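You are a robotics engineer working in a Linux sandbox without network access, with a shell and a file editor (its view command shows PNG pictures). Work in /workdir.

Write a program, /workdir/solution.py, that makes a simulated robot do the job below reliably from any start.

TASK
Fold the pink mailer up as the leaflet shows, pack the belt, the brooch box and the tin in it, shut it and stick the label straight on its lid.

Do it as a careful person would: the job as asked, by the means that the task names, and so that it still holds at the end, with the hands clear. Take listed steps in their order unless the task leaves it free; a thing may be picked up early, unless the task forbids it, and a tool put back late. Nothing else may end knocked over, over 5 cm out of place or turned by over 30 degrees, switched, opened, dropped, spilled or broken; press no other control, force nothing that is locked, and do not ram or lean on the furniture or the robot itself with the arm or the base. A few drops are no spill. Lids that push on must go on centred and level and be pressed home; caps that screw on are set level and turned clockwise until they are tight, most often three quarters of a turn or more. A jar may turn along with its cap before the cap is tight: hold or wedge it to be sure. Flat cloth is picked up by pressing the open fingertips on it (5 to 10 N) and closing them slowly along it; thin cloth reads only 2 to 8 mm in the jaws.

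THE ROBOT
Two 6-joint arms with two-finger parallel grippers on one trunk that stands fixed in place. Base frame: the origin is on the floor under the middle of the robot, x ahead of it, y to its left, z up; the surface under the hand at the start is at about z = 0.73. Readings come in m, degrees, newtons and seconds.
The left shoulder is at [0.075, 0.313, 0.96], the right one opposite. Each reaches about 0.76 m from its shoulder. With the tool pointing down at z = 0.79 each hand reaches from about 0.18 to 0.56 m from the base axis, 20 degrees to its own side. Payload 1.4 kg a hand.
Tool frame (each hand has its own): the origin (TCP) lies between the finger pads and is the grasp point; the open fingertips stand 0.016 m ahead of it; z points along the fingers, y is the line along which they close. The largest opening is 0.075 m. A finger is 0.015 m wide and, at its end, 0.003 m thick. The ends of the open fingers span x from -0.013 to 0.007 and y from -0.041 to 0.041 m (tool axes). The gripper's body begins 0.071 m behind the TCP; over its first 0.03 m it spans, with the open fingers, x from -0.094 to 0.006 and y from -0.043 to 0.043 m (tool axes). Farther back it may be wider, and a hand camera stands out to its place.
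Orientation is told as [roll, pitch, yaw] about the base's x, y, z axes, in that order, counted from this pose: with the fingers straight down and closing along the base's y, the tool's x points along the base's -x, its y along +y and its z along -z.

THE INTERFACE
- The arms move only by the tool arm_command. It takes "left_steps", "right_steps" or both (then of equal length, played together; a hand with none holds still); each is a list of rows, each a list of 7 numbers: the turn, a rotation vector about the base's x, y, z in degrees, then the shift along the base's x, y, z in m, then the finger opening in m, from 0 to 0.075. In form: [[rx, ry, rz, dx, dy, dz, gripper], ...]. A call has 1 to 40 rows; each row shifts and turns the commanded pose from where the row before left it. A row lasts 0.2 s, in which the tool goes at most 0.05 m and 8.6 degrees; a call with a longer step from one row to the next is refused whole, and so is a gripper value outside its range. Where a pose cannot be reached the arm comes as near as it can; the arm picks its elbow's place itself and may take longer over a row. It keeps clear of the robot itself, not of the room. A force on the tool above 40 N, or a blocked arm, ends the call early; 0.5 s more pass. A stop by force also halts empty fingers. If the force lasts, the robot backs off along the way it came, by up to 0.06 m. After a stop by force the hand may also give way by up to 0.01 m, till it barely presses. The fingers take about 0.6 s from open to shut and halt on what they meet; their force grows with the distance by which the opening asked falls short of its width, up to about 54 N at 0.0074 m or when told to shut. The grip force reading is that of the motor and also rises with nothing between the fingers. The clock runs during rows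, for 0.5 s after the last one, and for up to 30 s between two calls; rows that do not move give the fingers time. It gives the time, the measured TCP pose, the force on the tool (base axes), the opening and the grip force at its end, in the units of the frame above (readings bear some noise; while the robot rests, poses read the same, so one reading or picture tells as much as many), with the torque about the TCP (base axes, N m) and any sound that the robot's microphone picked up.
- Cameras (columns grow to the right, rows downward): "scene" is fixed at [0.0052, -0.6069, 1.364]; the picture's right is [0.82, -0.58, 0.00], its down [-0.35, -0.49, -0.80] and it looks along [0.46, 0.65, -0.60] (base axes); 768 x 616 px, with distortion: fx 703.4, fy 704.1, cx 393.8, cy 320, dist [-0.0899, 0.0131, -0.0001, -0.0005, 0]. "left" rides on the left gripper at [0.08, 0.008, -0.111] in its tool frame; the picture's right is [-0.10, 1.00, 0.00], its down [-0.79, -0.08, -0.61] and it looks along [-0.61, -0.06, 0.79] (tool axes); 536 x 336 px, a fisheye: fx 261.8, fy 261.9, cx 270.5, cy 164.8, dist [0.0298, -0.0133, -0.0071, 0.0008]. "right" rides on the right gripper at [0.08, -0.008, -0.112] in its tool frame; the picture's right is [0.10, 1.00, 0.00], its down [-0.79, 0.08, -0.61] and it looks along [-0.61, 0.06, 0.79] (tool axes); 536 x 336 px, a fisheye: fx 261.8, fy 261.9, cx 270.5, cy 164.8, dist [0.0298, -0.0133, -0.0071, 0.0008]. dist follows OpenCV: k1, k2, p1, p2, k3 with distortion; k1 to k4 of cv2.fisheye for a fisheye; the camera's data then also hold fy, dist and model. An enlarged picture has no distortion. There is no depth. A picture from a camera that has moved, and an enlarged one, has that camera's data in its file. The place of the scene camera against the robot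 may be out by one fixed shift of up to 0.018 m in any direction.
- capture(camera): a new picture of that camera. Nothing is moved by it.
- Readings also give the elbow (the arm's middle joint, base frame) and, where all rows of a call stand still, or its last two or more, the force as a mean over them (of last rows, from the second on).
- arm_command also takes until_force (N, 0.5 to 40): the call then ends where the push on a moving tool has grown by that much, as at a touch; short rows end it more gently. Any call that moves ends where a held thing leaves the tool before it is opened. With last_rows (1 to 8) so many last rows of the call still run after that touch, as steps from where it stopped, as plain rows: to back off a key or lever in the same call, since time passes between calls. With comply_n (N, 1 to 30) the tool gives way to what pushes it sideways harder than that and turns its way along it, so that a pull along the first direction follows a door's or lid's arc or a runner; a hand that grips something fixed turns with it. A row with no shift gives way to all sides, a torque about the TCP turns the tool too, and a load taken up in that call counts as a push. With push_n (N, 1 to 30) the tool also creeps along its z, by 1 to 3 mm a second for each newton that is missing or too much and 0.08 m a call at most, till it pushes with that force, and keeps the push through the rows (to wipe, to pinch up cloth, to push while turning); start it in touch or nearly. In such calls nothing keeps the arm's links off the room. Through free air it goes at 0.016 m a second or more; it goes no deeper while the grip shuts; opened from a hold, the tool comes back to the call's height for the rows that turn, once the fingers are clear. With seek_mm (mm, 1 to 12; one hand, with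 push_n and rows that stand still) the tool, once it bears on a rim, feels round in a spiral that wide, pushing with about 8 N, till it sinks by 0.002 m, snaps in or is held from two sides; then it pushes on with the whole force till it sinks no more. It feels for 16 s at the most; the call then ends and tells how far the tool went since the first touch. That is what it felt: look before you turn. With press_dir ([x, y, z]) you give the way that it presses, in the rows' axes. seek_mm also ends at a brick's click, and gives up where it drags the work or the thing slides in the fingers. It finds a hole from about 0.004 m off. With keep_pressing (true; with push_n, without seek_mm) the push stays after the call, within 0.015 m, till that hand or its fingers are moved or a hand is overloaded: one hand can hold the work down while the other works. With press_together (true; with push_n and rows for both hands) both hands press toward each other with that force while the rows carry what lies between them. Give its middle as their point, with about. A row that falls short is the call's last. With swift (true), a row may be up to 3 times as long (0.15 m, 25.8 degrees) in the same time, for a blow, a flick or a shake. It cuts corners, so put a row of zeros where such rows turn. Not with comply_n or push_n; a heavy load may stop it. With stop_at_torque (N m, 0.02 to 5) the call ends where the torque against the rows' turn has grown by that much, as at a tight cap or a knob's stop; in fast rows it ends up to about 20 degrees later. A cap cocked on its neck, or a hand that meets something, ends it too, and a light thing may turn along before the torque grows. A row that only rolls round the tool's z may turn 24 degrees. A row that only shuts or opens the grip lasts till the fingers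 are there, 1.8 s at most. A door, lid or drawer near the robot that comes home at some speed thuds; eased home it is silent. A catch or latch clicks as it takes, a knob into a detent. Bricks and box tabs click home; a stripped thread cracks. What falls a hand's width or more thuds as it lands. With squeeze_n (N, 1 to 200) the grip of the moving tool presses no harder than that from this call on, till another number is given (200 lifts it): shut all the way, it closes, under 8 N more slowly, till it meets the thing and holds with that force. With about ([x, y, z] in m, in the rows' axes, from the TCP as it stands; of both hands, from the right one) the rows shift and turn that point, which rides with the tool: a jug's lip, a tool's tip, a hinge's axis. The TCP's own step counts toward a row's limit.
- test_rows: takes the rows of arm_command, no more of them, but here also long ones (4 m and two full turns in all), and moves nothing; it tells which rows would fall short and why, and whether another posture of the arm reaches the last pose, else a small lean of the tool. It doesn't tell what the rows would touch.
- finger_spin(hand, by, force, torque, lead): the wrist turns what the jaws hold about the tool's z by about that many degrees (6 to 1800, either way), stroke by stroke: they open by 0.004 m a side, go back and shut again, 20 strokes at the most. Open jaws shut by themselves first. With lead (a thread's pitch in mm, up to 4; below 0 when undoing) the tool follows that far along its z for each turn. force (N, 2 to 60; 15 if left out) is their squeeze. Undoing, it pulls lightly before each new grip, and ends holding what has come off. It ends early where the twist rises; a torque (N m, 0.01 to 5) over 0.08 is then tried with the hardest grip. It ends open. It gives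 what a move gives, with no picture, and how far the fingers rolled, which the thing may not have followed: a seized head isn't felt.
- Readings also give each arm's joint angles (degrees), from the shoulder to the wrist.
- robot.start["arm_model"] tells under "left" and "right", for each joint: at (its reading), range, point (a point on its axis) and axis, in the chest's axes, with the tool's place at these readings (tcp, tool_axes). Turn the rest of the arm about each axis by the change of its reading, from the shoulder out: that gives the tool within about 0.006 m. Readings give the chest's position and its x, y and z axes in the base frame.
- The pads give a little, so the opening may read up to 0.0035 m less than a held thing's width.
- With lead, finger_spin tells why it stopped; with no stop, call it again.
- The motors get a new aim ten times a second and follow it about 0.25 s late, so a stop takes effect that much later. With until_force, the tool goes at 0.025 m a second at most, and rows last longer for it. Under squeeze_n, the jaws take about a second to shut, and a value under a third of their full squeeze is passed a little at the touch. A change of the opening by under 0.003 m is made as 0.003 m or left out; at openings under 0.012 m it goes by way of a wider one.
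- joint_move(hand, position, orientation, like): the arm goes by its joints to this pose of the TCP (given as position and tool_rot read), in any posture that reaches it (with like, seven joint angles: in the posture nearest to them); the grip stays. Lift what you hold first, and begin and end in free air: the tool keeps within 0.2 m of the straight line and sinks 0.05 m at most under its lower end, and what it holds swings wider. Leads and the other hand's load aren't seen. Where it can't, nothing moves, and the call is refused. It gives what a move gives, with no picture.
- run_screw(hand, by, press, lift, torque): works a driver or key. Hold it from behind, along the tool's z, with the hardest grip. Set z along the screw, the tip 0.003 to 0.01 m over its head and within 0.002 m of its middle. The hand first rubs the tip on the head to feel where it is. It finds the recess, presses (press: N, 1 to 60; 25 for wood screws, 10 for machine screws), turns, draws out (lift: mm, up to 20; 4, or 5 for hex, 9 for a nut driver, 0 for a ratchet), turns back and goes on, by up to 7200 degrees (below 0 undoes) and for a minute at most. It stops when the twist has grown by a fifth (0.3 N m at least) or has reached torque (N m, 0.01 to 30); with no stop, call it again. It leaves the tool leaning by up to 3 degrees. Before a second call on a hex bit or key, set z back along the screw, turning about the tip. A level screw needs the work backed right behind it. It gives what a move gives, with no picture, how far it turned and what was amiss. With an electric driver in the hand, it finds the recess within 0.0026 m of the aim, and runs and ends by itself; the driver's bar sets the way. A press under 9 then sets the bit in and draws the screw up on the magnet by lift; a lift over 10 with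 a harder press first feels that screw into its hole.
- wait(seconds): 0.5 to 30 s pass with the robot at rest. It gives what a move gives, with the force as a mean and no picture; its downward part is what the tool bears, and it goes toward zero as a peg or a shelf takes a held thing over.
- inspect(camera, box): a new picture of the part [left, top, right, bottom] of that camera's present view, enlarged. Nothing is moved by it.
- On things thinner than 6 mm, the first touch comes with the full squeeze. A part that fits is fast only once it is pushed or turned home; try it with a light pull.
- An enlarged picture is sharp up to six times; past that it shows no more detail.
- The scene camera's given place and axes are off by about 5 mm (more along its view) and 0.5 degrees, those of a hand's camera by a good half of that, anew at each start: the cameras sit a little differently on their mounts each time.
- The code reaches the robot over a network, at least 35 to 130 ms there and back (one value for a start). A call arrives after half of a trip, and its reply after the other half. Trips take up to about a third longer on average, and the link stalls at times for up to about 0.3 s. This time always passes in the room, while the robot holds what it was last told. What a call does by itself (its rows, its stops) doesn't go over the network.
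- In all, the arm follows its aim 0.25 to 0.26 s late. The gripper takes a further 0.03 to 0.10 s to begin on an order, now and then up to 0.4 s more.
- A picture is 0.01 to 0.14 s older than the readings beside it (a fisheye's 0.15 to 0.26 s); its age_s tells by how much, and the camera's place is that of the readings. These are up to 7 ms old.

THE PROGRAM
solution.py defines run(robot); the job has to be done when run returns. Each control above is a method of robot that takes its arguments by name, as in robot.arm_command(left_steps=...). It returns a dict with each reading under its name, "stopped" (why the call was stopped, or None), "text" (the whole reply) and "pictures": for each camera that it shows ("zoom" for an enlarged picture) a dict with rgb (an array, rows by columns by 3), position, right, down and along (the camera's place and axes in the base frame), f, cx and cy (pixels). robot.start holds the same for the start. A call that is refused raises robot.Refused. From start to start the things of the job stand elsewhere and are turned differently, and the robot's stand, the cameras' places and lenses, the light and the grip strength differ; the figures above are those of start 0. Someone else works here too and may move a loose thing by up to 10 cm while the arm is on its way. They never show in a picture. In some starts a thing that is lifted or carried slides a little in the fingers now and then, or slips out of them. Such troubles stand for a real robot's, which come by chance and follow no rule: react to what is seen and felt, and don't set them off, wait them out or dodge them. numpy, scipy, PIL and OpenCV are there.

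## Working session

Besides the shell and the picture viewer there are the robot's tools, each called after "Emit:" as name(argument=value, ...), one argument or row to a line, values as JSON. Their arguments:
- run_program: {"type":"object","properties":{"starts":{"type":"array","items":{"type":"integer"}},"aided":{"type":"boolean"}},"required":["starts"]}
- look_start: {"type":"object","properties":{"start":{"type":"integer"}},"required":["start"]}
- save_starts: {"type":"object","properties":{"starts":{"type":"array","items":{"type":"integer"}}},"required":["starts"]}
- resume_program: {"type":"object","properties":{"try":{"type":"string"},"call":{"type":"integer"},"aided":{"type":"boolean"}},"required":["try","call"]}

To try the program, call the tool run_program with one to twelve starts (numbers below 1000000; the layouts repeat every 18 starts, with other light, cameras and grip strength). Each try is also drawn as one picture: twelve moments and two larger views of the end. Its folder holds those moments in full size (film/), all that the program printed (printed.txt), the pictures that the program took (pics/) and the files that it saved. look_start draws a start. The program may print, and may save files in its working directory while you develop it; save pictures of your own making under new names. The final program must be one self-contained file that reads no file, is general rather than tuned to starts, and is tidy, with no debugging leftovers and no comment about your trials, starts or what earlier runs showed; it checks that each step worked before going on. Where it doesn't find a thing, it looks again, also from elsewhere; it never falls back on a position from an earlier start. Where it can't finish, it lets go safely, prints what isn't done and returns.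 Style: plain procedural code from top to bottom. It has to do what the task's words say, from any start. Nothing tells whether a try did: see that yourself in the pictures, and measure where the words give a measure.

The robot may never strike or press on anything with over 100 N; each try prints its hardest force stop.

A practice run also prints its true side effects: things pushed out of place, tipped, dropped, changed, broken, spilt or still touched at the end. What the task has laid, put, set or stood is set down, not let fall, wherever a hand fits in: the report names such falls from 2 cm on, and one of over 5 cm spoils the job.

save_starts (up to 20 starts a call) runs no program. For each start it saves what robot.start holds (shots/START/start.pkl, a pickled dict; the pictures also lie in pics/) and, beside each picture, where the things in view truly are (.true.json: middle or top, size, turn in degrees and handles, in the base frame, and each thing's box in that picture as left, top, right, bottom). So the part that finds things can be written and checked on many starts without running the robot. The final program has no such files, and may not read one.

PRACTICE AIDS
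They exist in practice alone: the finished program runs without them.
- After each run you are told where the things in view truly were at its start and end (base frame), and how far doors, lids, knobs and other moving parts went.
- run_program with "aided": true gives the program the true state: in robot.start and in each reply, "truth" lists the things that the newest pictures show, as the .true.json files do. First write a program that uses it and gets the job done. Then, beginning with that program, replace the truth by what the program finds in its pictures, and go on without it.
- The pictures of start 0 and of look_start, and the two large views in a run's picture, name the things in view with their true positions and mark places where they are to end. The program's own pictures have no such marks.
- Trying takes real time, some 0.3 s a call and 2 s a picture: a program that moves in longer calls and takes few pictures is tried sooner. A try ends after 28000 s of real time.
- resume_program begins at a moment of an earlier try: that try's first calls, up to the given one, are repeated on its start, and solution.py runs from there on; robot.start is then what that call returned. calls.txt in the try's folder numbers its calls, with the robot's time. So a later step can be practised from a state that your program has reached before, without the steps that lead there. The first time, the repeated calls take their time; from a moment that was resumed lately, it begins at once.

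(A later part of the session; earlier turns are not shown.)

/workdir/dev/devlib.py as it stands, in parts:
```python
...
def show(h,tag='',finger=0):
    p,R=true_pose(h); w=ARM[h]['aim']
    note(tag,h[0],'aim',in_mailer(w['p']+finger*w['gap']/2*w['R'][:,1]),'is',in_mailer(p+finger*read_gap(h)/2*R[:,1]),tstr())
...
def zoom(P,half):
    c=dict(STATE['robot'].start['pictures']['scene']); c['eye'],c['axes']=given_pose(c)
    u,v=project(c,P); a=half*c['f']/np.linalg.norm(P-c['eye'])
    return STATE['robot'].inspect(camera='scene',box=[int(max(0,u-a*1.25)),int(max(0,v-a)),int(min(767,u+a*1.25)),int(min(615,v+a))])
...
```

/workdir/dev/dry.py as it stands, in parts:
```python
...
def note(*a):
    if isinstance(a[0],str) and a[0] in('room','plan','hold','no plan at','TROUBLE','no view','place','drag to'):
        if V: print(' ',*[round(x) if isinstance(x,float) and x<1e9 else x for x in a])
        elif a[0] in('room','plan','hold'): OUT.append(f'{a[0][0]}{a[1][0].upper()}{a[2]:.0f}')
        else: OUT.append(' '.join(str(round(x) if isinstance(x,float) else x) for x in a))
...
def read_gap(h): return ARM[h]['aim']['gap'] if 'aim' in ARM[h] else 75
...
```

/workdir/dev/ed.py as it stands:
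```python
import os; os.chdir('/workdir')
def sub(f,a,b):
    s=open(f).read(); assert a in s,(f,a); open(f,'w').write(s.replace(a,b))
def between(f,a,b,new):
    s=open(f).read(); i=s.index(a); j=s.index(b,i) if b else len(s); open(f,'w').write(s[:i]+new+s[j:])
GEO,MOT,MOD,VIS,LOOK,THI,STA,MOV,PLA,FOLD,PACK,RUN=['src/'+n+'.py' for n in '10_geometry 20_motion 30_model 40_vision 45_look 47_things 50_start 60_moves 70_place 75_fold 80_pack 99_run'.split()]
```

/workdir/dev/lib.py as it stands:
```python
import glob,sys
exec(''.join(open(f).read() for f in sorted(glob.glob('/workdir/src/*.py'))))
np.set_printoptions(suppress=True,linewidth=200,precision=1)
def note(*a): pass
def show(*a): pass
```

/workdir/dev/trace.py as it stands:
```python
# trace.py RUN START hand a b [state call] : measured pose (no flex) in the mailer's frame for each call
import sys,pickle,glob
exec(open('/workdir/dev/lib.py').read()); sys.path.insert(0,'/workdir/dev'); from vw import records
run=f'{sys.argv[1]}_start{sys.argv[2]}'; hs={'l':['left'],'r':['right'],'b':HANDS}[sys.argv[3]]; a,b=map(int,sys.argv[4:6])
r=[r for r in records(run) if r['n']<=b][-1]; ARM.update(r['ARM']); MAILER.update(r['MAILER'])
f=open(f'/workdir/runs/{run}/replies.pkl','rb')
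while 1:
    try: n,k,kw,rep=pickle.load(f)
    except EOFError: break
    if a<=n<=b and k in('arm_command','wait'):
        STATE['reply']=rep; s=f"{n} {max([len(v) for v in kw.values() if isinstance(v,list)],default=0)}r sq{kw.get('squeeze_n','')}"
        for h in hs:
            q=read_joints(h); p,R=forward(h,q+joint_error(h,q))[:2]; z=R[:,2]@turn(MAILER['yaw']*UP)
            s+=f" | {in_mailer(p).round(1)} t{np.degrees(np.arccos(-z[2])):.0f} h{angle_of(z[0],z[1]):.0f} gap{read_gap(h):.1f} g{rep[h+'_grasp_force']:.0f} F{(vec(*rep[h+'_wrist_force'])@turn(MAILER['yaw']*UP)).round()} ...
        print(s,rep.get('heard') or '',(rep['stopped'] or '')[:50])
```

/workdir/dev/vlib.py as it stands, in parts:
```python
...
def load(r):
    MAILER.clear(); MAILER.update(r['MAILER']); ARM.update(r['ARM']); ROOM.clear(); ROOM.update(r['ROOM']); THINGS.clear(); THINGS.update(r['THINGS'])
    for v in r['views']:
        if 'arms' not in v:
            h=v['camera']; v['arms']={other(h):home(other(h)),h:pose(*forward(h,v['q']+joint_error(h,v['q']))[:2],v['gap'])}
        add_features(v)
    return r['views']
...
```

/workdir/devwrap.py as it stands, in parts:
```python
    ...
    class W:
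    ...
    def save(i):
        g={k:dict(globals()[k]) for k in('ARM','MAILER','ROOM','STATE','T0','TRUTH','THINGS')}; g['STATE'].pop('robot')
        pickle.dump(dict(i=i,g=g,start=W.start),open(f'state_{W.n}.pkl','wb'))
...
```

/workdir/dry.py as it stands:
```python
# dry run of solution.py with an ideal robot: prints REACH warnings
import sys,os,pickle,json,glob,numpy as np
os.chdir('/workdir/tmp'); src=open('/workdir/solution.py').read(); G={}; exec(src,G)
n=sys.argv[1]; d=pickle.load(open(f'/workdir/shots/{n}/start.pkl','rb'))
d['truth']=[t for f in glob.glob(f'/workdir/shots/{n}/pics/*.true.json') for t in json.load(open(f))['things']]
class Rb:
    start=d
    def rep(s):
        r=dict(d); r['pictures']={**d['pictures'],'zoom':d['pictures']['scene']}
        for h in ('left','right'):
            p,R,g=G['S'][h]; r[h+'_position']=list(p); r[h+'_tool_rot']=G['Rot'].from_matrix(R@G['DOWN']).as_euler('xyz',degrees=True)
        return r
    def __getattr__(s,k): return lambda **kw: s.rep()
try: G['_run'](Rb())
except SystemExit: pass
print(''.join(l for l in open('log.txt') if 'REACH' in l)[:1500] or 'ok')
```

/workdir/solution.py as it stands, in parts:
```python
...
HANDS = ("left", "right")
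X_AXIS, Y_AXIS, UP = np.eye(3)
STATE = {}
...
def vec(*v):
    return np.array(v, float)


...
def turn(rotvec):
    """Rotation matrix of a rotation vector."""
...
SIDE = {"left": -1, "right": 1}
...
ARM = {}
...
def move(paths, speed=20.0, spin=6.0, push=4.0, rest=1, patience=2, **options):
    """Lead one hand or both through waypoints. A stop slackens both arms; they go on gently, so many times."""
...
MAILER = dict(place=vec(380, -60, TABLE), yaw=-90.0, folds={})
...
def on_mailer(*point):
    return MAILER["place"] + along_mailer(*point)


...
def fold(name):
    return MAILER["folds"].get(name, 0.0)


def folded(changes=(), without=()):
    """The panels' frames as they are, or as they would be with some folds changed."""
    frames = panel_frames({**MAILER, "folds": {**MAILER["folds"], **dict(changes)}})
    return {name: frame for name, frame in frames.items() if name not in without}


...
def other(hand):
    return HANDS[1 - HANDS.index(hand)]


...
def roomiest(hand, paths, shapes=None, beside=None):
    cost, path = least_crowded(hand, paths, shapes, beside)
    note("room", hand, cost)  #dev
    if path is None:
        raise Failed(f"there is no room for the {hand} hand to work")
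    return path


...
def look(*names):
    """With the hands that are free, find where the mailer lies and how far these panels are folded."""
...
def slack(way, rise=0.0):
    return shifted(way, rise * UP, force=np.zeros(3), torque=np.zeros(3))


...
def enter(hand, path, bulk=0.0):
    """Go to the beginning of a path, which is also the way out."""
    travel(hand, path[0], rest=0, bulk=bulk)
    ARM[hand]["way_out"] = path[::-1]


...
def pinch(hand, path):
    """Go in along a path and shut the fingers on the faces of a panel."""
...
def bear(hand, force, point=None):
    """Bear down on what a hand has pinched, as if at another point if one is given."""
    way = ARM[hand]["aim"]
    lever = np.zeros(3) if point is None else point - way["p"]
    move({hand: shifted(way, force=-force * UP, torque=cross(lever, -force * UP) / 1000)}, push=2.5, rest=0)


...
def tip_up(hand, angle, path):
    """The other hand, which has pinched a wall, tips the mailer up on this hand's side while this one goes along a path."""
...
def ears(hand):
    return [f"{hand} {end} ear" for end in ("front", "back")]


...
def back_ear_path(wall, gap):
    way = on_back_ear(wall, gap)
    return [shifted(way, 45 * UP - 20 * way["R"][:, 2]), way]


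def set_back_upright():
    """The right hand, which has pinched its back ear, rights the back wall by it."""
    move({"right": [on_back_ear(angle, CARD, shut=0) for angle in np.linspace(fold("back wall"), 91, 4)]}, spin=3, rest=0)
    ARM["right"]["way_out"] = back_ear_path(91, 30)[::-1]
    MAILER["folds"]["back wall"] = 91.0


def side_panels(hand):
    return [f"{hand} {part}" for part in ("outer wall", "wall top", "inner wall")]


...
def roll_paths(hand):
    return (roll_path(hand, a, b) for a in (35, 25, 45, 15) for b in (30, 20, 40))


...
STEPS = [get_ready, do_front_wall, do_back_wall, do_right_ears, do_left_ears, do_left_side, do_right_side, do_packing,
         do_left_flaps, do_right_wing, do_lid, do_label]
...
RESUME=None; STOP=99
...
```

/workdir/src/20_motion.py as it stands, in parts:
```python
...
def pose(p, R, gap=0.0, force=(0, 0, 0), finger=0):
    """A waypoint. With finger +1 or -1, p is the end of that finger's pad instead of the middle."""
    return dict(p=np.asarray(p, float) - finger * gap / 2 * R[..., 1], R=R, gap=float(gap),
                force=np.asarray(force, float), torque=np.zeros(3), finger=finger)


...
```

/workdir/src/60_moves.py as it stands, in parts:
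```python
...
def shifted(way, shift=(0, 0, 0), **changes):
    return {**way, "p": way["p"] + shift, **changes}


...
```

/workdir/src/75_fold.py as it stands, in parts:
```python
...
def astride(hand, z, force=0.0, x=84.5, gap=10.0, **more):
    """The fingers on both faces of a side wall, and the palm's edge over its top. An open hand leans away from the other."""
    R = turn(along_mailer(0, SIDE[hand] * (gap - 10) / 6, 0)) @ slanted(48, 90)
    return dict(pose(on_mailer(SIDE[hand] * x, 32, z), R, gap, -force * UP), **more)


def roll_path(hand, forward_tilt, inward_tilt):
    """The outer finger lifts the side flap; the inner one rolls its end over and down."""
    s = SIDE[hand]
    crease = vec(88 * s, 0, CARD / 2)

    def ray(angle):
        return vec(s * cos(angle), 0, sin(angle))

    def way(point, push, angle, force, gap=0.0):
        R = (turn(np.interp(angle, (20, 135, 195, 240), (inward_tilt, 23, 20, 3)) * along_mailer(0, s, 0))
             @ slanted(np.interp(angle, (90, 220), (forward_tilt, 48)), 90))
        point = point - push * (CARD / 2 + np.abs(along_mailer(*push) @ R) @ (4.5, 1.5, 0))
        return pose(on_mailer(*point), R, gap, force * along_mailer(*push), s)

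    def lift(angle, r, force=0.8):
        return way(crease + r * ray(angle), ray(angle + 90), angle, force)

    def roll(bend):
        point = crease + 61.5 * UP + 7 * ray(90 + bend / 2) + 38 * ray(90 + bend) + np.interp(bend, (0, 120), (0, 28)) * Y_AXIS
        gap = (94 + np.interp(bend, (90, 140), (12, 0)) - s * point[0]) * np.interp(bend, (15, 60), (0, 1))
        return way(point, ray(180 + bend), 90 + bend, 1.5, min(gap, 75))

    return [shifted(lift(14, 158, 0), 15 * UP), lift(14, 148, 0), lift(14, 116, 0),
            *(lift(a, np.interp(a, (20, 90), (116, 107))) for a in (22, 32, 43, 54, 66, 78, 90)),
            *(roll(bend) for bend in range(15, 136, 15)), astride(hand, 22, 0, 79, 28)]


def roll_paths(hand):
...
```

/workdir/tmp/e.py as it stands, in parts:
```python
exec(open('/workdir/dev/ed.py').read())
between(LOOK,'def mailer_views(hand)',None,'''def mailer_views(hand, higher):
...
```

```bash
cd /workdir; python3 dev/trace.py 074 24 l 741 752 | cut -c1-220; echo;  python3 dev/trace.py 074 22 l 1397 1408 | cut -c1-220; echo; python3 dev/trace.py 077 32 l 806 817 | cut -c1-220; echo; python3 dev/trace.py 077 35 l 851 862 | cut -c1-220; echo; python3 dev/trace.py 077 28 l 1376 1387 | cut -c1-220
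```

```text
742 10r sq | [-243.3   12.8   50.2] t45 h52 gap0.0 g41 F[-1. -0.  1.]  
745 7r sq | [-205.2   11.    24.4] t44 h53 gap0.0 g41 F[-2. -0.  1.]  
747 11r sq | [-198.9   11.2   41.2] t44 h53 gap0.0 g41 F[-1. -0. -2.]  
749 35r sq | [-72.5  25.1  60.1] t47 h66 gap59.2 g0 F[-0. -0.  3.]  
751 12r sq6 | [-73.6  48.2  30.5] t50 h84 gap27.5 g2 F[-2. -0.  3.]  

1398 10r sq | [-244.3   -3.4   50.5] t44 h56 gap0.0 g43 F[ 1. -0.  0.]  
1401 7r sq | [-207.8   -2.1   25.1] t44 h57 gap0.0 g44 F[-1.  0.  1.]  
1403 11r sq | [-201.2   -0.5   44.4] t44 h57 gap0.0 g44 F[-1. -0. -1.]  
1405 35r sq | [-76.5  18.9  60.4] t47 h71 gap62.0 g0 F[-1.  1.  2.]  
1407 12r sq6 | [-78.9  40.3  31.4] t50 h89 gap26.6 g1 F[0. 1. 2.]  

807 10r sq | [-246.5    3.4   48.1] t44 h54 gap0.0 g36 F[0. 0. 0.]  
810 7r sq | [-207.5    6.7   24.4] t44 h55 gap0.0 g36 F[-3. -2.  2.]  
812 11r sq | [-200.5    6.    41. ] t44 h55 gap0.0 g36 F[-2. -1. -2.]  
814 35r sq | [-74.   23.5  63.2] t48 h69 gap61.8 g0 F[-1. -1.  3.]  
816 12r sq6 | [-75.4  40.6  32.7] t50 h87 gap26.8 g2 F[1. 0. 2.]  

852 10r sq | [-243.     3.4   48.5] t44 h54 gap0.0 g44 F[ 1. -0.  0.]  
855 7r sq | [-204.8    3.    22.7] t44 h55 gap0.0 g44 F[-2.  1.  0.]  
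857 11r sq | [-197.7    1.6   37.6] t44 h54 gap0.0 g43 F[-1.  0. -1.]  
859 35r sq | [-72.7  21.7  60.8] t48 h69 gap61.7 g0 F[ 0. -1.  3.]  
861 12r sq6 | [-73.   41.5  27.7] t50 h86 gap26.4 g1 F[-3. -2.  2.]  

1377 10r sq | [-245.6   12.3   49.9] t45 h53 gap0.0 g45 F[-0.  0.  1.]  
1380 7r sq | [-205.6    9.9   24.5] t44 h53 gap0.0 g45 F[-1. -0.  0.]  
1382 11r sq | [-201.9   10.7   41.2] t44 h54 gap0.0 g46 F[-3. -0. -2.]  
1384 35r sq | [-99.1  35.8  64. ] t48 h74 gap59.8 g0 F[-11.  -3.   9.]  
1386 12r sq6 | [-107.9   49.7   27.7] t50 h94 gap26.2 g0 F[-7.  1.  3.]  
```

```bash
cd /workdir; cat build.sh; cat devwrap.py; cat dev/devlib.py; diff old/src_074/75_fold.py src/75_fold.py | sed -n '/^29[0-9]/,$p' | tail -60 | cut -c1-170
```

```text
#!/bin/bash
# build.sh [run call]   (STOP=n: stop before step n; EXP="files" are appended)
cd /workdir
if [ -n "$1" ]; then R="('$(ls -d /workdir/runs/$1*|head -1)',$2)"; else R=None; fi
(cat src/*.py dev/devlib.py $EXP; echo; echo "RESUME=$R; STOP=${STOP-99}"; cat devwrap.py) > solution.py

def run(robot):
    import traceback
    out=open('replies.pkl','wb')
    class W:
        Refused=getattr(robot,'Refused',Exception); n=0
        start=dict(robot.start)
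        def __getattr__(s,k):
            def f(**kw):
                W.n+=1
                r=getattr(robot,k)(**kw); absorb(r)
                pickle.dump((W.n,k,kw,{a:b for a,b in r.items() if a!='pictures' or W.n<200}),out); out.flush()
                return r
            return f
    globals()['WRAP']=W; w=W(); first=0
    if RESUME:
        S=pickle.load(open(f'{RESUME[0]}/state_{RESUME[1]}.pkl','rb')); W.n=RESUME[1]; W.start=S['start']
        for k,v in S['g'].items(): globals()[k].clear(); globals()[k].update(v)
        STATE['robot']=w; first=S['i']
    else: start_arms(w); absorb(W.start)
    pickle.dump((W.n,'start',{},W.start),out)
    def save(i):
        g={k:dict(globals()[k]) for k in('ARM','MAILER','ROOM','STATE','T0','TRUTH','THINGS')}; g['STATE'].pop('robot')
        pickle.dump(dict(i=i,g=g,start=W.start),open(f'state_{W.n}.pkl','wb'))
    plain=look
    def saving_look(*names):
        plain(*names)
        if not any(ARM[h]['way_out'] for h in HANDS): save(W.i); note('saved')
    globals()['look']=saving_look
    for i,step in enumerate(STEPS+[None]):
        if i<first: continue
        W.i=i; save(i)
        note('=====',i,getattr(step,'__name__',''),f"t={STATE['reply']['time']:.0f} real={time.time()-T_START:.0f}")
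        if step is None or i>=STOP: break
        try: step()
        except Exception as e:
            note('EXC',''.join(traceback.format_exc().splitlines(True)[-8:])); print('FAILED',step.__name__,repr(e)); return

import json, time, pickle, os
np.set_printoptions(suppress=True,linewidth=200,precision=1)
LOG=open('log.txt','w'); T_START=time.time()
def note(*a):
    print(globals()['WRAP'].n if 'WRAP' in globals() else '',*[round(float(x),1) if isinstance(x,(float,np.floating)) else x for x in a],file=LOG); LOG.flush()
TRUTH={}; T0={}
def absorb(r):
    for t in r.get('truth',[]) if isinstance(r,dict) else []:
        TRUTH[t['name'].replace('pink mailer ','').replace(' flap','')]=dict(t,n=globals()['WRAP'].n)
def tstr():
    n=max([t['n'] for t in TRUTH.values()],default=0); T={k:t for k,t in TRUTH.items() if t['n']>=n-1}; s=''
    if 'pink mailer' in T:
        m=T['pink mailer']; s+=f"M{np.round(1000*vec(*m['centre'])).astype(int)} {m['yaw']:.0f} t{m['tilt']} "
    return s+' '.join(f"{''.join(w[0] for w in k.split())}={t['now']:.0f}" for k,t in sorted(T.items()) if 'now' in t and abs(t['now'])>0.5)
def show(h,tag='',finger=0):
    p,R=true_pose(h); w=ARM[h]['aim']
    note(tag,h[0],'aim',in_mailer(w['p']+finger*w['gap']/2*w['R'][:,1]),'is',in_mailer(p+finger*read_gap(h)/2*R[:,1]),tstr())
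DATA=open('views.pkl','wb')
def keep(kind,views,**more):
    pickle.dump(dict(kind=kind,n=WRAP.n,views=[{k:v for k,v in w.items() if k not in('pink','hidden','behind arms')} for w in views],truth=dict(TRUTH),T0=dict(T0),
        MAILER=pickle.loads(pickle.dumps(MAILER)),ARM={h:dict(ARM[h]) for h in HANDS},ROOM=dict(ROOM),THINGS=dict(THINGS),**more),DATA); DATA.flush()
def snap(*cams):
    keep('snap',[take(c) for c in cams])
def zoom(P,half):
    c=dict(STATE['robot'].start['pictures']['scene']); c['eye'],c['axes']=given_pose(c)
    u,v=project(c,P); a=half*c['f']/np.linalg.norm(P-c['eye'])
    return STATE['robot'].inspect(camera='scene',box=[int(max(0,u-a*1.25)),int(max(0,v-a)),int(min(767,u+a*1.25)),int(min(615,v+a))])
def closeup(half=260): return zoom(on_mailer(0,20,50),half)
def centre(name):
    if name not in TRUTH: return np.zeros(3)
    c=1000*vec(*TRUTH[name]['centre'])
    if not T0: m=TRUTH['pink mailer']; o=1000*vec(*m['centre']); T0.update(o=o,d=(MAILER['place']-o)*(1,1,0)+(MAILER['place'][2]-730)*UP,y=MAILER['yaw']-m['yaw']); note('frame',T0['d'],T0['y'])
    return turn(T0['y']*UP)@(c-T0['o'])+T0['o']+T0['d']
def off_truth(name,t):
    n={'tray':'order tray'}.get(name,name)
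    return 'no truth' if n not in TRUTH or 'foot' not in t else f"off {(t['foot']-centre(n))[:2]} {wrap(t['yaw']-TRUTH[n]['yaw']-T0['y'],90):.0f}"
def things(): note(*[f"{n}{in_mailer(centre(n)).round()} {TRUTH[n]['yaw']:.0f} t{TRUTH[n]['tilt']}" for n in GOODS if n in TRUTH])
def lab(tag=''):
    t=TRUTH.get('label')
    if not t: return note(tag,f'gap {read_gap("right"):.1f}')
    note(tag,'label',in_mailer(centre('label')),'from tip',(centre('label')-true_pose('right')[0]).round(),t['yaw']-MAILER['yaw'],t['tilt'],f'gap {read_gap("right"):.1f}')
def true_mailer():
    m=TRUTH['pink mailer']; c=centre('pink mailer')
    return dict(place=vec(c[0],c[1],MAILER['place'][2]),yaw=m['yaw']+T0['y'],folds={k:t['now'] for k,t in TRUTH.items() if 'now' in t})
def report(views,names,m,c):
    z=closeup()['pictures']['zoom']; keep('look',views,names=names,zoom=z,locked=STATE['locked']); ab=lambda k:''.join(w[0] for w in k.split())
    T=true_mailer() if 'pink mailer' in TRUTH else None
    d=lambda a,b:'%.1f,%.1f,%.1f'%(*((a['place']-b['place'])@turn(b['yaw']*UP))[:2],a['yaw']-b['yaw'])
    note('LOOK',len(views),f'c={c:.2f} moved',d(m,MAILER),*[f"{ab(k)}:{m['folds'][k]:.0f}" for k in names],*(['| err',d(m,T),
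      *[f"!{ab(k)}:{m['folds'].get(k,0):.0f}/{a:.0f}" for k,a in T['folds'].items() if abs(a-m['folds'].get(k,0))>6 and TRUTH[k]['n']>=WRAP.n-1],'|',tstr()] if T else []))
291a291
>     MAILER["folds"].update(zip(side_panels(hand), (90.0, 70.0, 100.0)))
294a295,322
> def has_clicked():
>     return "click" in STATE["heard"]
> 
> 
> def press_side(hand, weight):
>     """Press on the wall's top, while the fingers squeeze so lightly that the inner wall can slide."""
>     for force in (weight, 12, 20):
>         if not has_clicked():
>             move({hand: astride(hand, 11 if force > 9 else 17, force, shut=0)}, speed=3, push=3, rest=3, squeeze_n=9)
>             show(hand, f"lock {force} {read_gap(hand):.1f} {STATE['heard']}")  #dev
> 
> 
> def change_walls(weight, to_front):
>     """The ear of a wall that leans props up the side's top. The left hand clamps the ears while the right one rights that wall."""
>     move({"left": astride("left", 17, weight, shut=0)}, speed=3, rest=3, squeeze_n=200)
>     release("right")
>     MAILER["folds"]["front wall" if to_front else "back wall"] = 82.0
>     pinch("right", roomiest("right", (path[:2] for path in front_pinches("right", MAILER["place"], MAILER["yaw"], 82)), [])
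>           if to_front else back_ear_path(82, 34))
>     move({"left": ARM["left"]["aim"]}, rest=3, squeeze_n=12)
>     if to_front:
>         set_front_upright("right", 94)
>     else:
>         set_back_upright()
>     bear("right", 10)
>     closeup(); show("right", "changed")  #dev
> 
> 
297c325
<     for _ in range(4):
---
>     for attempt in range(4):
304,307c332,336
<         for force in (weight, 12, 20) if read_gap(hand) < 11 else ():
<             if "click" not in STATE["heard"]:
<                 move({hand: astride(hand, 11 if force > 9 else 17, force, shut=0)}, speed=3, push=3, rest=3, squeeze_n=9)
<                 show(hand, f"lock {force} {read_gap(hand):.1f} {STATE['heard']}")  #dev
---
>         if read_gap(hand) < 11:
>             press_side(hand, weight)
>             if hand == "left" and not has_clicked():
>                 change_walls(weight, attempt % 2 == 0)
>                 press_side(hand, weight)
311c340
<         if "click" in STATE["heard"]:
---
>         if has_clicked():
321c350,355
<     hold_back_ear()
---
>     place, yaw, _ = find_place([front_holds(["right"]) + roll_works("left")], toll=400)
>     if not is_here(place, yaw):
>         return hold_front(HANDS, place, yaw)
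>     pinch("right", back_ear_path(fold("back wall"), 34))
>     set_back_upright()
>     bear("right", 10)
```

```bash
cd /workdir; python3 - <<'E'
s=open('devwrap.py').read()
s=s.replace("""        S=pickle.load(open(f'{RESUME[0]}/state_{RESUME[1]}.pkl','rb')); W.n=RESUME[1]; W.start=S['start']
""","""        C=[(pickle.load(open(f'{d}/state_{n}.pkl','rb')),n) for d,n in RESUME]
        S,W.n=min(C,key=lambda c:abs(c[0]['g']['STATE']['reply']['time']-robot.start['time'])+100*sum(np.abs(vec(*c[0]['g']['STATE']['reply'][h+'_position'])-robot.start[h+'_position']).sum() for h in HANDS)); W.start=S['start']
""").replace("    plain=look\n","    globals()['SAVE']=lambda:(save(W.i),note('saved'))\n    plain=look\n")
open('devwrap.py','w').write(s)
open('build.sh','w').write('''#!/bin/bash
# build.sh [run call ...]   (STOP=n: stop before step n; EXP="files" are appended)
cd /workdir; R=""
while [ -n "$1" ]; do R="$R('$(ls -d /workdir/runs/$1*|head -1)',$2),"; shift 2; done
(cat src/*.py dev/devlib.py $EXP; echo; echo "RESUME=[$R]; STOP=${STOP-99}"; cat devwrap.py) > solution.py
''')
E
cat > dev/e_roll.py <<'E'
def side_state(hand):
    r=STATE['reply']; F=vec(*r[hand+'_wrist_force'])@turn(MAILER['yaw']*UP)
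    return f"gap {read_gap(hand):.0f} F{F.round()}"
def roll_side(hand):
    holder = other(hand)
    path = roomiest(hand, roll_paths(hand), [folded({"lid": 0}, side_panels(hand))])
    grip = ARM[holder]["aim"]
    enter(hand, path)
    tip_up(hand, 13, path[1:3])
    move({holder: [slack(grip), grip], hand: path[3]}, spin=2)
    move({hand: path[4:9]}, speed=7, rest=0)
    for i in range(9,len(path)):
        move({hand: path[i]}, speed=7, rest=0, **({'squeeze_n':6} if i>15 else {}))
        zoom(on_mailer(SIDE[hand]*70,10,70),130); show(hand,f"{i} {side_state(hand)}",SIDE[hand])
def exp():
    if not STATE.get('held'):
        pinch("right", back_ear_path(fold("back wall"), 34))
        set_back_upright()
        bear("right", 10)
        look(*ears("left"))
        STATE['held']=True; SAVE()
    roll_side('left')
STEPS[5]=exp
E
STOP=6 EXP=dev/e_roll.py ./build.sh 077_start30 743 077_start35 814; grep -n RESUME dev/dry.py | head
```

```text
(no output)
```

Emit:
resume_program(
  try="077_start30",
  call=743,
  aided=true,
)

```text
start 30: the program ran to its end; ended at 936 s after 86 calls; force stops 0; side effects: order box right back ear is still touched; order box left side is still touched; order box left inner is still touched; picture: runs/078_start30/film.png
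truly, at the start (base frame, m): pink mailer middle [0.312, -0.157, 0.731], turned -88.0 degrees; belt middle [0.277, 0.217, 0.744], turned -90.0 degrees; pink mailer inside top [0.316, -0.157, 0.733], turned -88.0 degrees; brooch box middle [0.357, 0.217, 0.744], turned -86.0 degrees; tin middle [0.437, 0.218, 0.744], turned -90.0 degrees; label middle [0.313, -0.47, 0.805], turned -100.0 degrees; pink mailer left inner wall middle [0.304, 0.029, 0.731], turned to 0.0 degrees (shut 90.0, open 0.0); pink mailer left wall top middle [0.305, -0.004, 0.731], turned to 0.0 degrees (shut 90.0, open 0.0); pink mailer left outer wall middle [0.307, -0.038, 0.731], turned to -0.0 degrees (shut 90.0, open 0.0); pink mailer left back ear middle [0.39, -0.045, 0.731], turned to 0.0 degrees (shut 90.0, open 0.0); order tray middle [0.357, 0.217, 0.736], turned -90.0 degrees; pink mailer left front ear middle [0.224, -0.052, 0.731], turned to -0.0 degrees (shut 90.0, open 0.0); pink mailer left lid wing middle [0.475, -0.051, 0.731], turned to 0.0 degrees (shut 90.0, open 0.0); pink mailer front wall middle [0.228, -0.161, 0.731], turned to 0.0 degrees (shut 90.0, open 0.0); pink mailer back wall middle [0.396, -0.153, 0.731], turned to -0.0 degrees (shut 90.0, open 0.0); pink mailer right outer wall middle [0.317, -0.276, 0.731], turned to -0.0 degrees (shut 90.0, open 0.0)
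truly, at the end (base frame, m): pink mailer middle [0.384, -0.083, 0.731], turned -92.0 degrees; belt middle [0.277, 0.217, 0.744], turned -90.0 degrees; pink mailer inside top [0.388, -0.083, 0.733], turned -92.0 degrees; tin middle [0.437, 0.218, 0.744], turned -90.0 degrees; label middle [0.313, -0.47, 0.805], turned -100.0 degrees; pink mailer right back ear middle [0.411, -0.169, 0.76], turned to 90.1 degrees (shut 90.0, open 0.0); pink mailer left back ear middle [0.416, -0.001, 0.76], turned to 94.2 degrees (shut 90.0, open 0.0); pink mailer left inner wall middle [0.386, -0.014, 0.773], turned to 119.3 degrees (shut 90.0, open 0.0); pink mailer left wall top middle [0.386, 0.003, 0.796], turned to 29.0 degrees (shut 90.0, open 0.0); pink mailer left outer wall middle [0.386, 0.005, 0.762], turned to 90.5 degrees (shut 90.0, open 0.0); pink mailer right front ear middle [0.348, -0.167, 0.763], turned to 90.2 degrees (shut 90.0, open 0.0); pink mailer right outer wall middle [0.38, -0.202, 0.732], turned to 0.8 degrees (shut 90.0, open 0.0); pink mailer left front ear middle [0.353, 0.002, 0.763], turned to 91.4 degrees (shut 90.0, open 0.0); pink mailer left lid wing middle [0.44, 0.014, 0.845], turned to -2.9 degrees (shut 90.0, open 0.0); pink mailer right wall top middle [0.379, -0.236, 0.732], turned to 1.1 degrees (shut 90.0, open 0.0); pink mailer back wall middle [0.437, -0.085, 0.762], turned to 91.6 degrees (shut 90.0, open 0.0)
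truly, parts that move: pink mailer left inner wall turns from 90 (shut) to 0 (open) degrees: 0 at the start, 0 to 119.3 on the way, 119.3 at the end; pink mailer left wall top turns from 90 (shut) to 0 (open) degrees: 0 at the start, -0.1 to 29.3 on the way, 29 at the end; pink mailer left outer wall turns from 90 (shut) to 0 (open) degrees: -0 at the start, -0.5 to 90.5 on the way, 90.5 at the end; pink mailer left back ear turns from 90 (shut) to 0 (open) degrees: 0 at the start, -12 to 160.5 on the way, 94.2 at the end; pink mailer left front ear turns from 90 (shut) to 0 (open) degrees: -0 at the start, -19.3 to 160.6 on the way, 91.4 at the end; pink mailer left lid wing turns from 90 (shut) to 0 (open) degrees: 0 at the start, -4.7 to 0 on the way, -2.9 at the end; pink mailer front wall turns from 90 (shut) to 0 (open) degrees: 0 at the start, 0 to 143.4 on the way, 84.3 at the end; pink mailer back wall turns from 90 (shut) to 0 (open) degrees: -0 at the start, -0 to 141.9 on the way, 91.6 at the end
```

Emit:
resume_program(
  try="077_start35",
  call=814,
  aided=true,
)

```text
start 35: the program ran to its end; ended at 936 s after 88 calls; force stops 1, the hardest at 40 N; side effects: order box right back ear is still touched; order box left inner is still touched; picture: runs/079_start35/film.png
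truly, at the start (base frame, m): pink mailer middle [0.442, -0.047, 0.731], turned -81.0 degrees; belt middle [0.737, 0.32, 0.744], turned 81.0 degrees; pink mailer inside top [0.446, -0.047, 0.733], turned -81.0 degrees; brooch box middle [0.658, 0.333, 0.744], turned 85.0 degrees; tin middle [0.579, 0.346, 0.744], turned 81.0 degrees; label middle [0.542, -0.24, 0.805], turned -121.0 degrees; pink mailer left inner wall middle [0.415, 0.137, 0.731], turned to 0.0 degrees (shut 90.0, open 0.0); pink mailer left wall top middle [0.42, 0.104, 0.731], turned to 0.0 degrees (shut 90.0, open 0.0); pink mailer left front ear middle [0.344, 0.048, 0.731], turned to -0.0 degrees (shut 90.0, open 0.0); pink mailer left outer wall middle [0.425, 0.07, 0.731], turned to -0.0 degrees (shut 90.0, open 0.0); pink mailer left back ear middle [0.508, 0.072, 0.731], turned to 0.0 degrees (shut 90.0, open 0.0); pink mailer right inner wall middle [0.47, -0.232, 0.731], turned to 0.0 degrees (shut 90.0, open 0.0); label feeder middle [0.58, -0.263, 0.767], turned -121.0 degrees; pink mailer right wall top middle [0.465, -0.199, 0.731], turned to 0.0 degrees (shut 90.0, open 0.0); pink mailer right front ear middle [0.376, -0.167, 0.731], turned to -0.0 degrees (shut 90.0, open 0.0); pink mailer front wall middle [0.359, -0.06, 0.731], turned to 0.0 degrees (shut 90.0, open 0.0)
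truly, at the end (base frame, m): pink mailer middle [0.387, 0.058, 0.731], turned -89.0 degrees; belt middle [0.737, 0.32, 0.744], turned 81.0 degrees; pink mailer inside top [0.391, 0.058, 0.733], turned -89.0 degrees; brooch box middle [0.658, 0.333, 0.744], turned 85.0 degrees; tin middle [0.579, 0.346, 0.744], turned 81.0 degrees; label middle [0.542, -0.24, 0.805], turned -121.0 degrees; pink mailer right back ear middle [0.418, -0.026, 0.76], turned to 91.2 degrees (shut 90.0, open 0.0); pink mailer left back ear middle [0.415, 0.143, 0.76], turned to 89.5 degrees (shut 90.0, open 0.0); pink mailer left inner wall middle [0.385, 0.128, 0.767], turned to 82.8 degrees (shut 90.0, open 0.0); pink mailer left outer wall middle [0.385, 0.146, 0.762], turned to 89.3 degrees (shut 90.0, open 0.0); pink mailer left wall top middle [0.385, 0.143, 0.794], turned to 73.4 degrees (shut 90.0, open 0.0); pink mailer right front ear middle [0.355, -0.028, 0.763], turned to 90.5 degrees (shut 90.0, open 0.0); pink mailer right outer wall middle [0.389, -0.061, 0.732], turned to 0.8 degrees (shut 90.0, open 0.0); pink mailer left front ear middle [0.352, 0.142, 0.763], turned to 90.3 degrees (shut 90.0, open 0.0); pink mailer left lid wing middle [0.437, 0.158, 0.845], turned to -1.4 degrees (shut 90.0, open 0.0); pink mailer right wall top middle [0.39, -0.095, 0.732], turned to 1.0 degrees (shut 90.0, open 0.0)
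truly, parts that move: pink mailer left inner wall turns from 90 (shut) to 0 (open) degrees: 0 at the start, 0 to 82.8 on the way, 82.8 at the end; pink mailer left wall top turns from 90 (shut) to 0 (open) degrees: 0 at the start, 0 to 73.4 on the way, 73.4 at the end; pink mailer left front ear turns from 90 (shut) to 0 (open) degrees: -0 at the start, -16.7 to 160.5 on the way, 90.3 at the end; pink mailer left outer wall turns from 90 (shut) to 0 (open) degrees: -0 at the start, -0 to 90.4 on the way, 89.3 at the end; pink mailer left back ear turns from 90 (shut) to 0 (open) degrees: 0 at the start, -13.5 to 148.4 on the way, 89.5 at the end; pink mailer right inner wall turns from 90 (shut) to 0 (open) degrees: 0 at the start, 0 to 0.7 on the way, 0.4 at the end; pink mailer right wall top turns from 90 (shut) to 0 (open) degrees: 0 at the start, -0.2 to 4.4 on the way, 1 at the end; pink mailer right front ear turns from 90 (shut) to 0 (open) degrees: -0 at the start, -16.7 to 161.4 on the way, 90.5 at the end
```

```bash
cd /workdir; for d in $(ls -d runs/07[89]*); do echo $d; grep -E "LOOK|saved|^[0-9]+ [0-9]+ gap|EXC" $d/log.txt | cut -c1-200; done
```

```text
runs/078_start30
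783 LOOK 3 c=0.95 moved -3.1,3.5,0.6 lfe:91 lbe:90 | err -1.5,1.2,-0.4 | M[381 -82 732] -91 t0 bw=92 fw=84 lbe=91 rbe=90 rfe=90
783 saved
799 9 gap 0 F[-2. -1. -0.] l aim [-92.    0.  108.5] is [-93.6   3.2 111.2] M[384 -83 732] -91 t0 bw=92 liw=7 llw=-2 low=82 lwt=8 rbe=90 rfe=90 row=1 rwt=1
802 10 gap 0 F[-3. -3.  1.] l aim [-81.5   3.5 107.8] is [-81.9   4.2 109.6] M[384 -83 732] -91 t0 bw=92 liw=9 llw=-4 low=87 lwt=10 rbe=90 rfe=90 row=1 rwt=1
805 11 gap 13 F[-2. -1.  2.] l aim [-71.2   7.  105. ] is [-71.3   7.4 106.9] M[384 -83 731] -92 t0 lfe=91 liw=13 llw=-5 low=90 lwt=13 rbe=90 rfe=90 row=1 rwt=1
808 12 gap 32 F[-1.  1.  3.] l aim [-61.8  10.5  99.7] is [-65.4  12.9 101.8] M[384 -83 731] -92 t0 lbe=91 lfe=91 liw=16 llw=-5 low=90 lwt=19 rbe=90 rfe=90 row=1 rwt=1
811 13 gap 55 F[-1.  1.  3.] l aim [-53.9  14.   92.1] is [-59.7  17.8  93.7] M[384 -83 731] -92 t0 lbe=91 lfe=91 liw=23 llw=-4 low=90 lwt=26 rbe=90 rfe=90 row=1 rwt=1
814 14 gap 58 F[-3. -2.  2.] l aim [-48.2  17.5  82.9] is [-52.3  18.1  84.6] M[384 -83 731] -92 t0 lbe=91 lfe=91 liw=40 llw=-4 low=90 lwt=29 rbe=90 rfe=90 row=1 rwt=1
817 15 gap 61 F[-2. -2.  0.] l aim [-45.1  21.   72.9] is [-47.3  23.9  76.1] M[384 -83 731] -92 t0 lbe=91 lfe=91 liw=56 llw=-4 low=90 lwt=29 rbe=90 rfe=90 row=1 rwt=1
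820 16 gap 57 F[-1. -0.  5.] l aim [-44.4  24.5  62.2] is [-42.6  33.5  73.2] M[384 -83 731] -92 t0 lbe=91 lfe=91 liw=60 llw=-4 low=90 lwt=29 rbe=90 rfe=90 row=1 rwt=1
823 17 gap 50 F[-1. -1.  3.] l aim [-46.6  28.   51.7] is [-42.8  37.1  63.8] M[384 -83 731] -92 t0 lbe=91 lfe=91 liw=74 llw=-3 low=90 lwt=29 rbe=90 rfe=90 row=1 rwt=1
826 18 gap 41 F[2. 1. 2.] l aim [-51.3  28.   42.1] is [-46.8  38.6  55.5] M[384 -83 731] -92 t0 lbe=91 lfe=91 liw=87 llw=-3 low=90 lwt=29 rbe=90 rfe=90 row=1 rwt=1
829 19 gap 26 F[-3. -1.  2.] l aim [-65.   32.   22.7] is [-60.1  41.8  38.8] M[384 -83 731] -92 t0 lbe=94 lfe=92 liw=119 llw=-3 low=90 lwt=29 rbe=90 rfe=90 row=1 rwt=1
runs/079_start35
856 LOOK 3 c=0.95 moved -1.5,1.5,-0.9 lfe:91 lbe:82 | err 0.4,-2.6,-0.2 | M[385  62 732] -90 t0 bw=92 fw=84 lbe=83 rbe=89 rfe=90
856 saved
872 9 gap 0 F[-1. -1.  2.] l aim [-92.    0.  108.5] is [-91.7   0.7 107.3] M[387  58 732] -89 t0 bw=91 liw=6 low=82 lwt=7 rbe=91 rfe=90 row=1 rwt=1
875 10 gap 0 F[-1. -2.  4.] l aim [-81.5   3.5 107.8] is [-79.2   1.9 106.4] M[387  58 732] -89 t0 bw=91 liw=6 llw=-1 low=89 lwt=7 rbe=91 rfe=90 row=1 rwt=1
878 11 gap 13 F[-2. -0.  2.] l aim [-71.2   7.  105. ] is [-71.8   4.9 103.7] M[387  58 731] -89 t0 lfe=90 liw=11 llw=-2 low=90 lwt=12 rbe=91 rfe=90 row=1 rwt=1
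881 12 gap 32 F[-2.  2.  2.] l aim [-61.8  10.5  99.7] is [-65.1  10.3  97.3] M[387  58 731] -89 t0 lbe=90 lfe=90 liw=15 llw=-2 low=90 lwt=20 rbe=91 rfe=90 row=1 rwt=1
884 13 gap 54 F[-1. -0.  3.] l aim [-53.9  14.   92.1] is [-52.5  13.5  91.6] M[387  58 731] -89 t0 lbe=90 lfe=90 liw=16 llw=-2 low=90 lwt=38 rbe=91 rfe=90 row=1 rwt=1
887 14 gap 57 F[-1. -2.  3.] l aim [-48.2  17.5  82.9] is [-46.   14.5  81. ] M[387  58 731] -89 t0 lbe=90 lfe=90 liw=17 llw=-2 low=90 lwt=54 rbe=91 rfe=90 row=1 rwt=1
890 15 gap 60 F[-1. -0.  4.] l aim [-45.1  21.   72.9] is [-43.1  16.4  70.7] M[387  58 731] -89 t0 lbe=90 lfe=90 liw=17 llw=-2 low=90 lwt=69 rbe=91 rfe=90 row=1 rwt=1
893 16 gap 57 F[-1.  1.  5.] l aim [-44.4  24.5  62.2] is [-42.9  30.6  67.6] M[387  58 731] -89 t0 lbe=90 lfe=90 liw=20 llw=-2 low=90 lwt=71 rbe=91 rfe=90 row=1 rwt=1
896 17 gap 51 F[0. 1. 4.] l aim [-46.6  28.   51.7] is [-42.5  35.3  58.4] M[387  58 732] -89 t0 lbe=90 lfe=90 liw=33 llw=-1 low=90 lwt=72 rbe=91 rfe=90 row=1 rwt=1
899 18 gap 41 F[-1. -0.  3.] l aim [-51.3  28.   42.1] is [-47.1  35.8  48.5] M[387  58 731] -89 t0 lbe=90 lfe=90 liw=50 llw=-1 low=89 lwt=73 rbe=91 rfe=90 row=1 rwt=1
902 19 gap 26 F[ 0. -1.  4.] l aim [-65.   32.   22.7] is [-61.7  40.3  30.4] M[387  58 731] -89 t0 lbe=90 lfe=90 liw=83 llw=-1 low=89 lwt=73 rbe=91 rfe=90 row=1 rwt=1
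```

```bash
cd /workdir; cp -r src old/src_077
python3 - <<'E'
exec(open('/workdir/dev/ed.py').read())
sub(FOLD,'''    return [shifted(lift(14, 158, 0), 15 * UP), lift(14, 148, 0), lift(14, 116, 0),
            *(lift(a, np.interp(a, (20, 90), (116, 107))) for a in (22, 32, 43, 54, 66, 78, 90)),
            *(roll(bend) for bend in range(15, 136, 15)), astride(hand, 22, 0, 79, 28)]''','''    return [shifted(lift(14, 158, 0), 15 * UP), lift(14, 148, 0), lift(14, 116, 0),
            *(lift(a, np.interp(a, (20, 90), (116, 86))) for a in (22, 32, 43, 54, 66, 78, 90)),
            *(way(vec(s * x, y, 87), ray(180), angle, force) for x, y, angle, force in
              ((80, 5, 105, 2.5), (70, 9, 120, 3), (58, 12, 135, 2.5), (46, 15, 150, 1.5))),
            *(roll(bend) for bend in range(75, 136, 15)), astride(hand, 22, 0, 79, 28)]''')
sub(FOLD,'''        gap = (94 + np.interp(bend, (90, 140), (12, 0)) - s * point[0]) * np.interp(bend, (15, 60), (0, 1))
        return way(point, ray(180 + bend), 90 + bend, 1.5, min(gap, 75))''','''        return way(point, ray(180 + bend), 90 + bend, 1.5, 94 + np.interp(bend, (90, 140), (12, 0)) - s * point[0])''')
E
STOP=6 EXP=dev/e_roll.py ./build.sh 077_start30 743 077_start35 814
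```

```text
(no output)
```

Emit:
resume_program(
  try="077_start30",
  call=743,
  aided=true,
)

```text
start 30: the program ran to its end; ended at 937 s after 86 calls; force stops 0; side effects: order box right back ear is still touched; order box left side is still touched; order box left inner is still touched; picture: runs/080_start30/film.png
truly, at the start (base frame, m): pink mailer middle [0.312, -0.157, 0.731], turned -88.0 degrees; belt middle [0.277, 0.217, 0.744], turned -90.0 degrees; pink mailer inside top [0.316, -0.157, 0.733], turned -88.0 degrees; brooch box middle [0.357, 0.217, 0.744], turned -86.0 degrees; tin middle [0.437, 0.218, 0.744], turned -90.0 degrees; label middle [0.313, -0.47, 0.805], turned -100.0 degrees; pink mailer left inner wall middle [0.304, 0.029, 0.731], turned to 0.0 degrees (shut 90.0, open 0.0); pink mailer left wall top middle [0.305, -0.004, 0.731], turned to 0.0 degrees (shut 90.0, open 0.0); pink mailer left outer wall middle [0.307, -0.038, 0.731], turned to -0.0 degrees (shut 90.0, open 0.0); pink mailer left back ear middle [0.39, -0.045, 0.731], turned to 0.0 degrees (shut 90.0, open 0.0); order tray middle [0.357, 0.217, 0.736], turned -90.0 degrees; pink mailer left front ear middle [0.224, -0.052, 0.731], turned to -0.0 degrees (shut 90.0, open 0.0); pink mailer left lid wing middle [0.475, -0.051, 0.731], turned to 0.0 degrees (shut 90.0, open 0.0); pink mailer front wall middle [0.228, -0.161, 0.731], turned to 0.0 degrees (shut 90.0, open 0.0); pink mailer back wall middle [0.396, -0.153, 0.731], turned to -0.0 degrees (shut 90.0, open 0.0); pink mailer right outer wall middle [0.317, -0.276, 0.731], turned to -0.0 degrees (shut 90.0, open 0.0)
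truly, at the end (base frame, m): pink mailer middle [0.384, -0.083, 0.731], turned -91.0 degrees; belt middle [0.277, 0.217, 0.744], turned -90.0 degrees; pink mailer inside top [0.388, -0.083, 0.733], turned -91.0 degrees; tin middle [0.437, 0.218, 0.744], turned -90.0 degrees; label middle [0.313, -0.47, 0.805], turned -100.0 degrees; pink mailer right back ear middle [0.412, -0.169, 0.76], turned to 90.5 degrees (shut 90.0, open 0.0); pink mailer left back ear middle [0.415, 0.001, 0.76], turned to 90.8 degrees (shut 90.0, open 0.0); pink mailer left wall top middle [0.386, 0.002, 0.794], turned to 71.8 degrees (shut 90.0, open 0.0); pink mailer left inner wall middle [0.386, -0.018, 0.77], turned to 73.3 degrees (shut 90.0, open 0.0); pink mailer left outer wall middle [0.386, 0.005, 0.762], turned to 89.6 degrees (shut 90.0, open 0.0); pink mailer right front ear middle [0.349, -0.167, 0.763], turned to 90.2 degrees (shut 90.0, open 0.0); pink mailer right outer wall middle [0.381, -0.202, 0.732], turned to 0.8 degrees (shut 90.0, open 0.0); pink mailer left front ear middle [0.353, 0.002, 0.763], turned to 90.6 degrees (shut 90.0, open 0.0); pink mailer left lid wing middle [0.439, 0.015, 0.845], turned to -1.2 degrees (shut 90.0, open 0.0); pink mailer right wall top middle [0.381, -0.236, 0.732], turned to 0.9 degrees (shut 90.0, open 0.0); pink mailer back wall middle [0.437, -0.084, 0.762], turned to 91.4 degrees (shut 90.0, open 0.0)
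truly, parts that move: pink mailer left inner wall turns from 90 (shut) to 0 (open) degrees: 0 at the start, 0 to 73.3 on the way, 73.3 at the end; pink mailer left wall top turns from 90 (shut) to 0 (open) degrees: 0 at the start, -0.1 to 72 on the way, 71.8 at the end; pink mailer left outer wall turns from 90 (shut) to 0 (open) degrees: -0 at the start, -0 to 90.4 on the way, 89.6 at the end; pink mailer left back ear turns from 90 (shut) to 0 (open) degrees: 0 at the start, 0 to 90.9 on the way, 90.8 at the end; pink mailer left front ear turns from 90 (shut) to 0 (open) degrees: -0 at the start, -0 to 90.6 on the way, 90.6 at the end; pink mailer left lid wing turns from 90 (shut) to 0 (open) degrees: 0 at the start, -3.5 to 0 on the way, -1.2 at the end; pink mailer front wall turns from 90 (shut) to 0 (open) degrees: 0 at the start, 0 to 84.5 on the way, 84.3 at the end; pink mailer back wall turns from 90 (shut) to 0 (open) degrees: -0 at the start, -0 to 91.9 on the way, 91.4 at the end
```

```bash
cd /workdir; for d in $(ls -d runs/080*); do echo $d; grep -E "LOOK|saved|^[0-9]+ [0-9]+ gap|EXC" $d/log.txt | cut -c1-200; done
```

```text
runs/080_start30
783 LOOK 3 c=0.92 moved -2.7,4.4,0.7 lfe:91 lbe:90 | err -2.1,2.0,-0.3 | M[381 -83 732] -91 t0 bw=92 fw=84 lbe=91 rbe=90 rfe=90 rlw=1
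783 saved
799 9 gap 0 F[-6. -4.  2.] l aim [-92.   -0.   87.5] is [-92.2   4.5  93.1] M[384 -83 732] -91 t0 lfe=91 liw=6 llw=-1 low=80 lwt=21 rbe=91 rfe=90 row=1 rwt=1
802 10 gap 0 F[-4. -3. -0.] l aim [-84.   5.  87.] is [-78.    7.5  94.4] M[384 -83 731] -91 t0 lfe=91 liw=6 llw=-3 low=89 lwt=21 rbe=91 rfe=90 row=1 rwt=1
805 11 gap 0 F[-5. -3.  1.] l aim [-74.   9.  87.] is [-65.   14.6  99.4] M[384 -83 731] -91 t0 liw=11 llw=-4 low=90 lwt=27 l=-1 rbe=91 rfe=90 row=1 rwt=1
808 12 gap 0 F[-3. -2.  1.] l aim [-62.  12.  87.] is [-57.3  14.8  93.9] M[384 -83 731] -91 t0 liw=15 llw=-4 low=90 lwt=35 l=-1 rbe=91 rfe=90 row=1 rwt=1
811 13 gap 0 F[-1.  1.  1.] l aim [-50.  15.  87.] is [-52.5  15.   89.3] M[384 -83 731] -91 t0 lbe=91 liw=18 llw=-4 low=90 lwt=42 l=-2 rbe=91 rfe=90 row=1 rwt=1
814 14 gap 59 F[-0.  0.  1.] l aim [-48.2  17.5  82.9] is [-43.9  21.   91.2] M[384 -83 731] -91 t0 lbe=91 lfe=91 liw=17 llw=-3 low=90 lwt=47 rbe=91 rfe=90 row=1 rwt=1
817 15 gap 59 F[-2. -3.  4.] l aim [-45.1  21.   72.9] is [-40.3  20.9  80. ] M[384 -83 731] -91 t0 lbe=91 lfe=91 liw=24 llw=-3 low=90 lwt=54 rbe=91 rfe=90 row=1 rwt=1
820 16 gap 56 F[-2. -0.  3.] l aim [-44.4  24.5  62.2] is [-43.   33.1  72.6] M[384 -83 731] -91 t0 lbe=91 lfe=91 liw=26 llw=-3 low=90 lwt=61 rbe=91 rfe=90 row=1 rwt=1
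823 17 gap 50 F[-1. -2.  4.] l aim [-46.6  28.   51.7] is [-43.1  38.3  65. ] M[384 -83 731] -91 t0 lbe=91 lfe=91 liw=30 llw=-3 low=89 lwt=68 rbe=91 rfe=90 row=1 rwt=1
826 18 gap 40 F[-1.  0.  3.] l aim [-51.3  28.   42.1] is [-49.2  40.   55.8] M[384 -83 731] -91 t0 lbe=91 lfe=91 liw=42 llw=-1 low=90 lwt=72 rbe=91 rfe=90 row=1 rwt=1
829 19 gap 28 F[-2. -1.  2.] l aim [-65.   32.   22.7] is [-60.4  44.4  41.7] M[384 -83 731] -91 t0 lbe=91 lfe=91 liw=73 llw=-1 low=90 lwt=72 rbe=90 rfe=90 row=1 rwt=1
```

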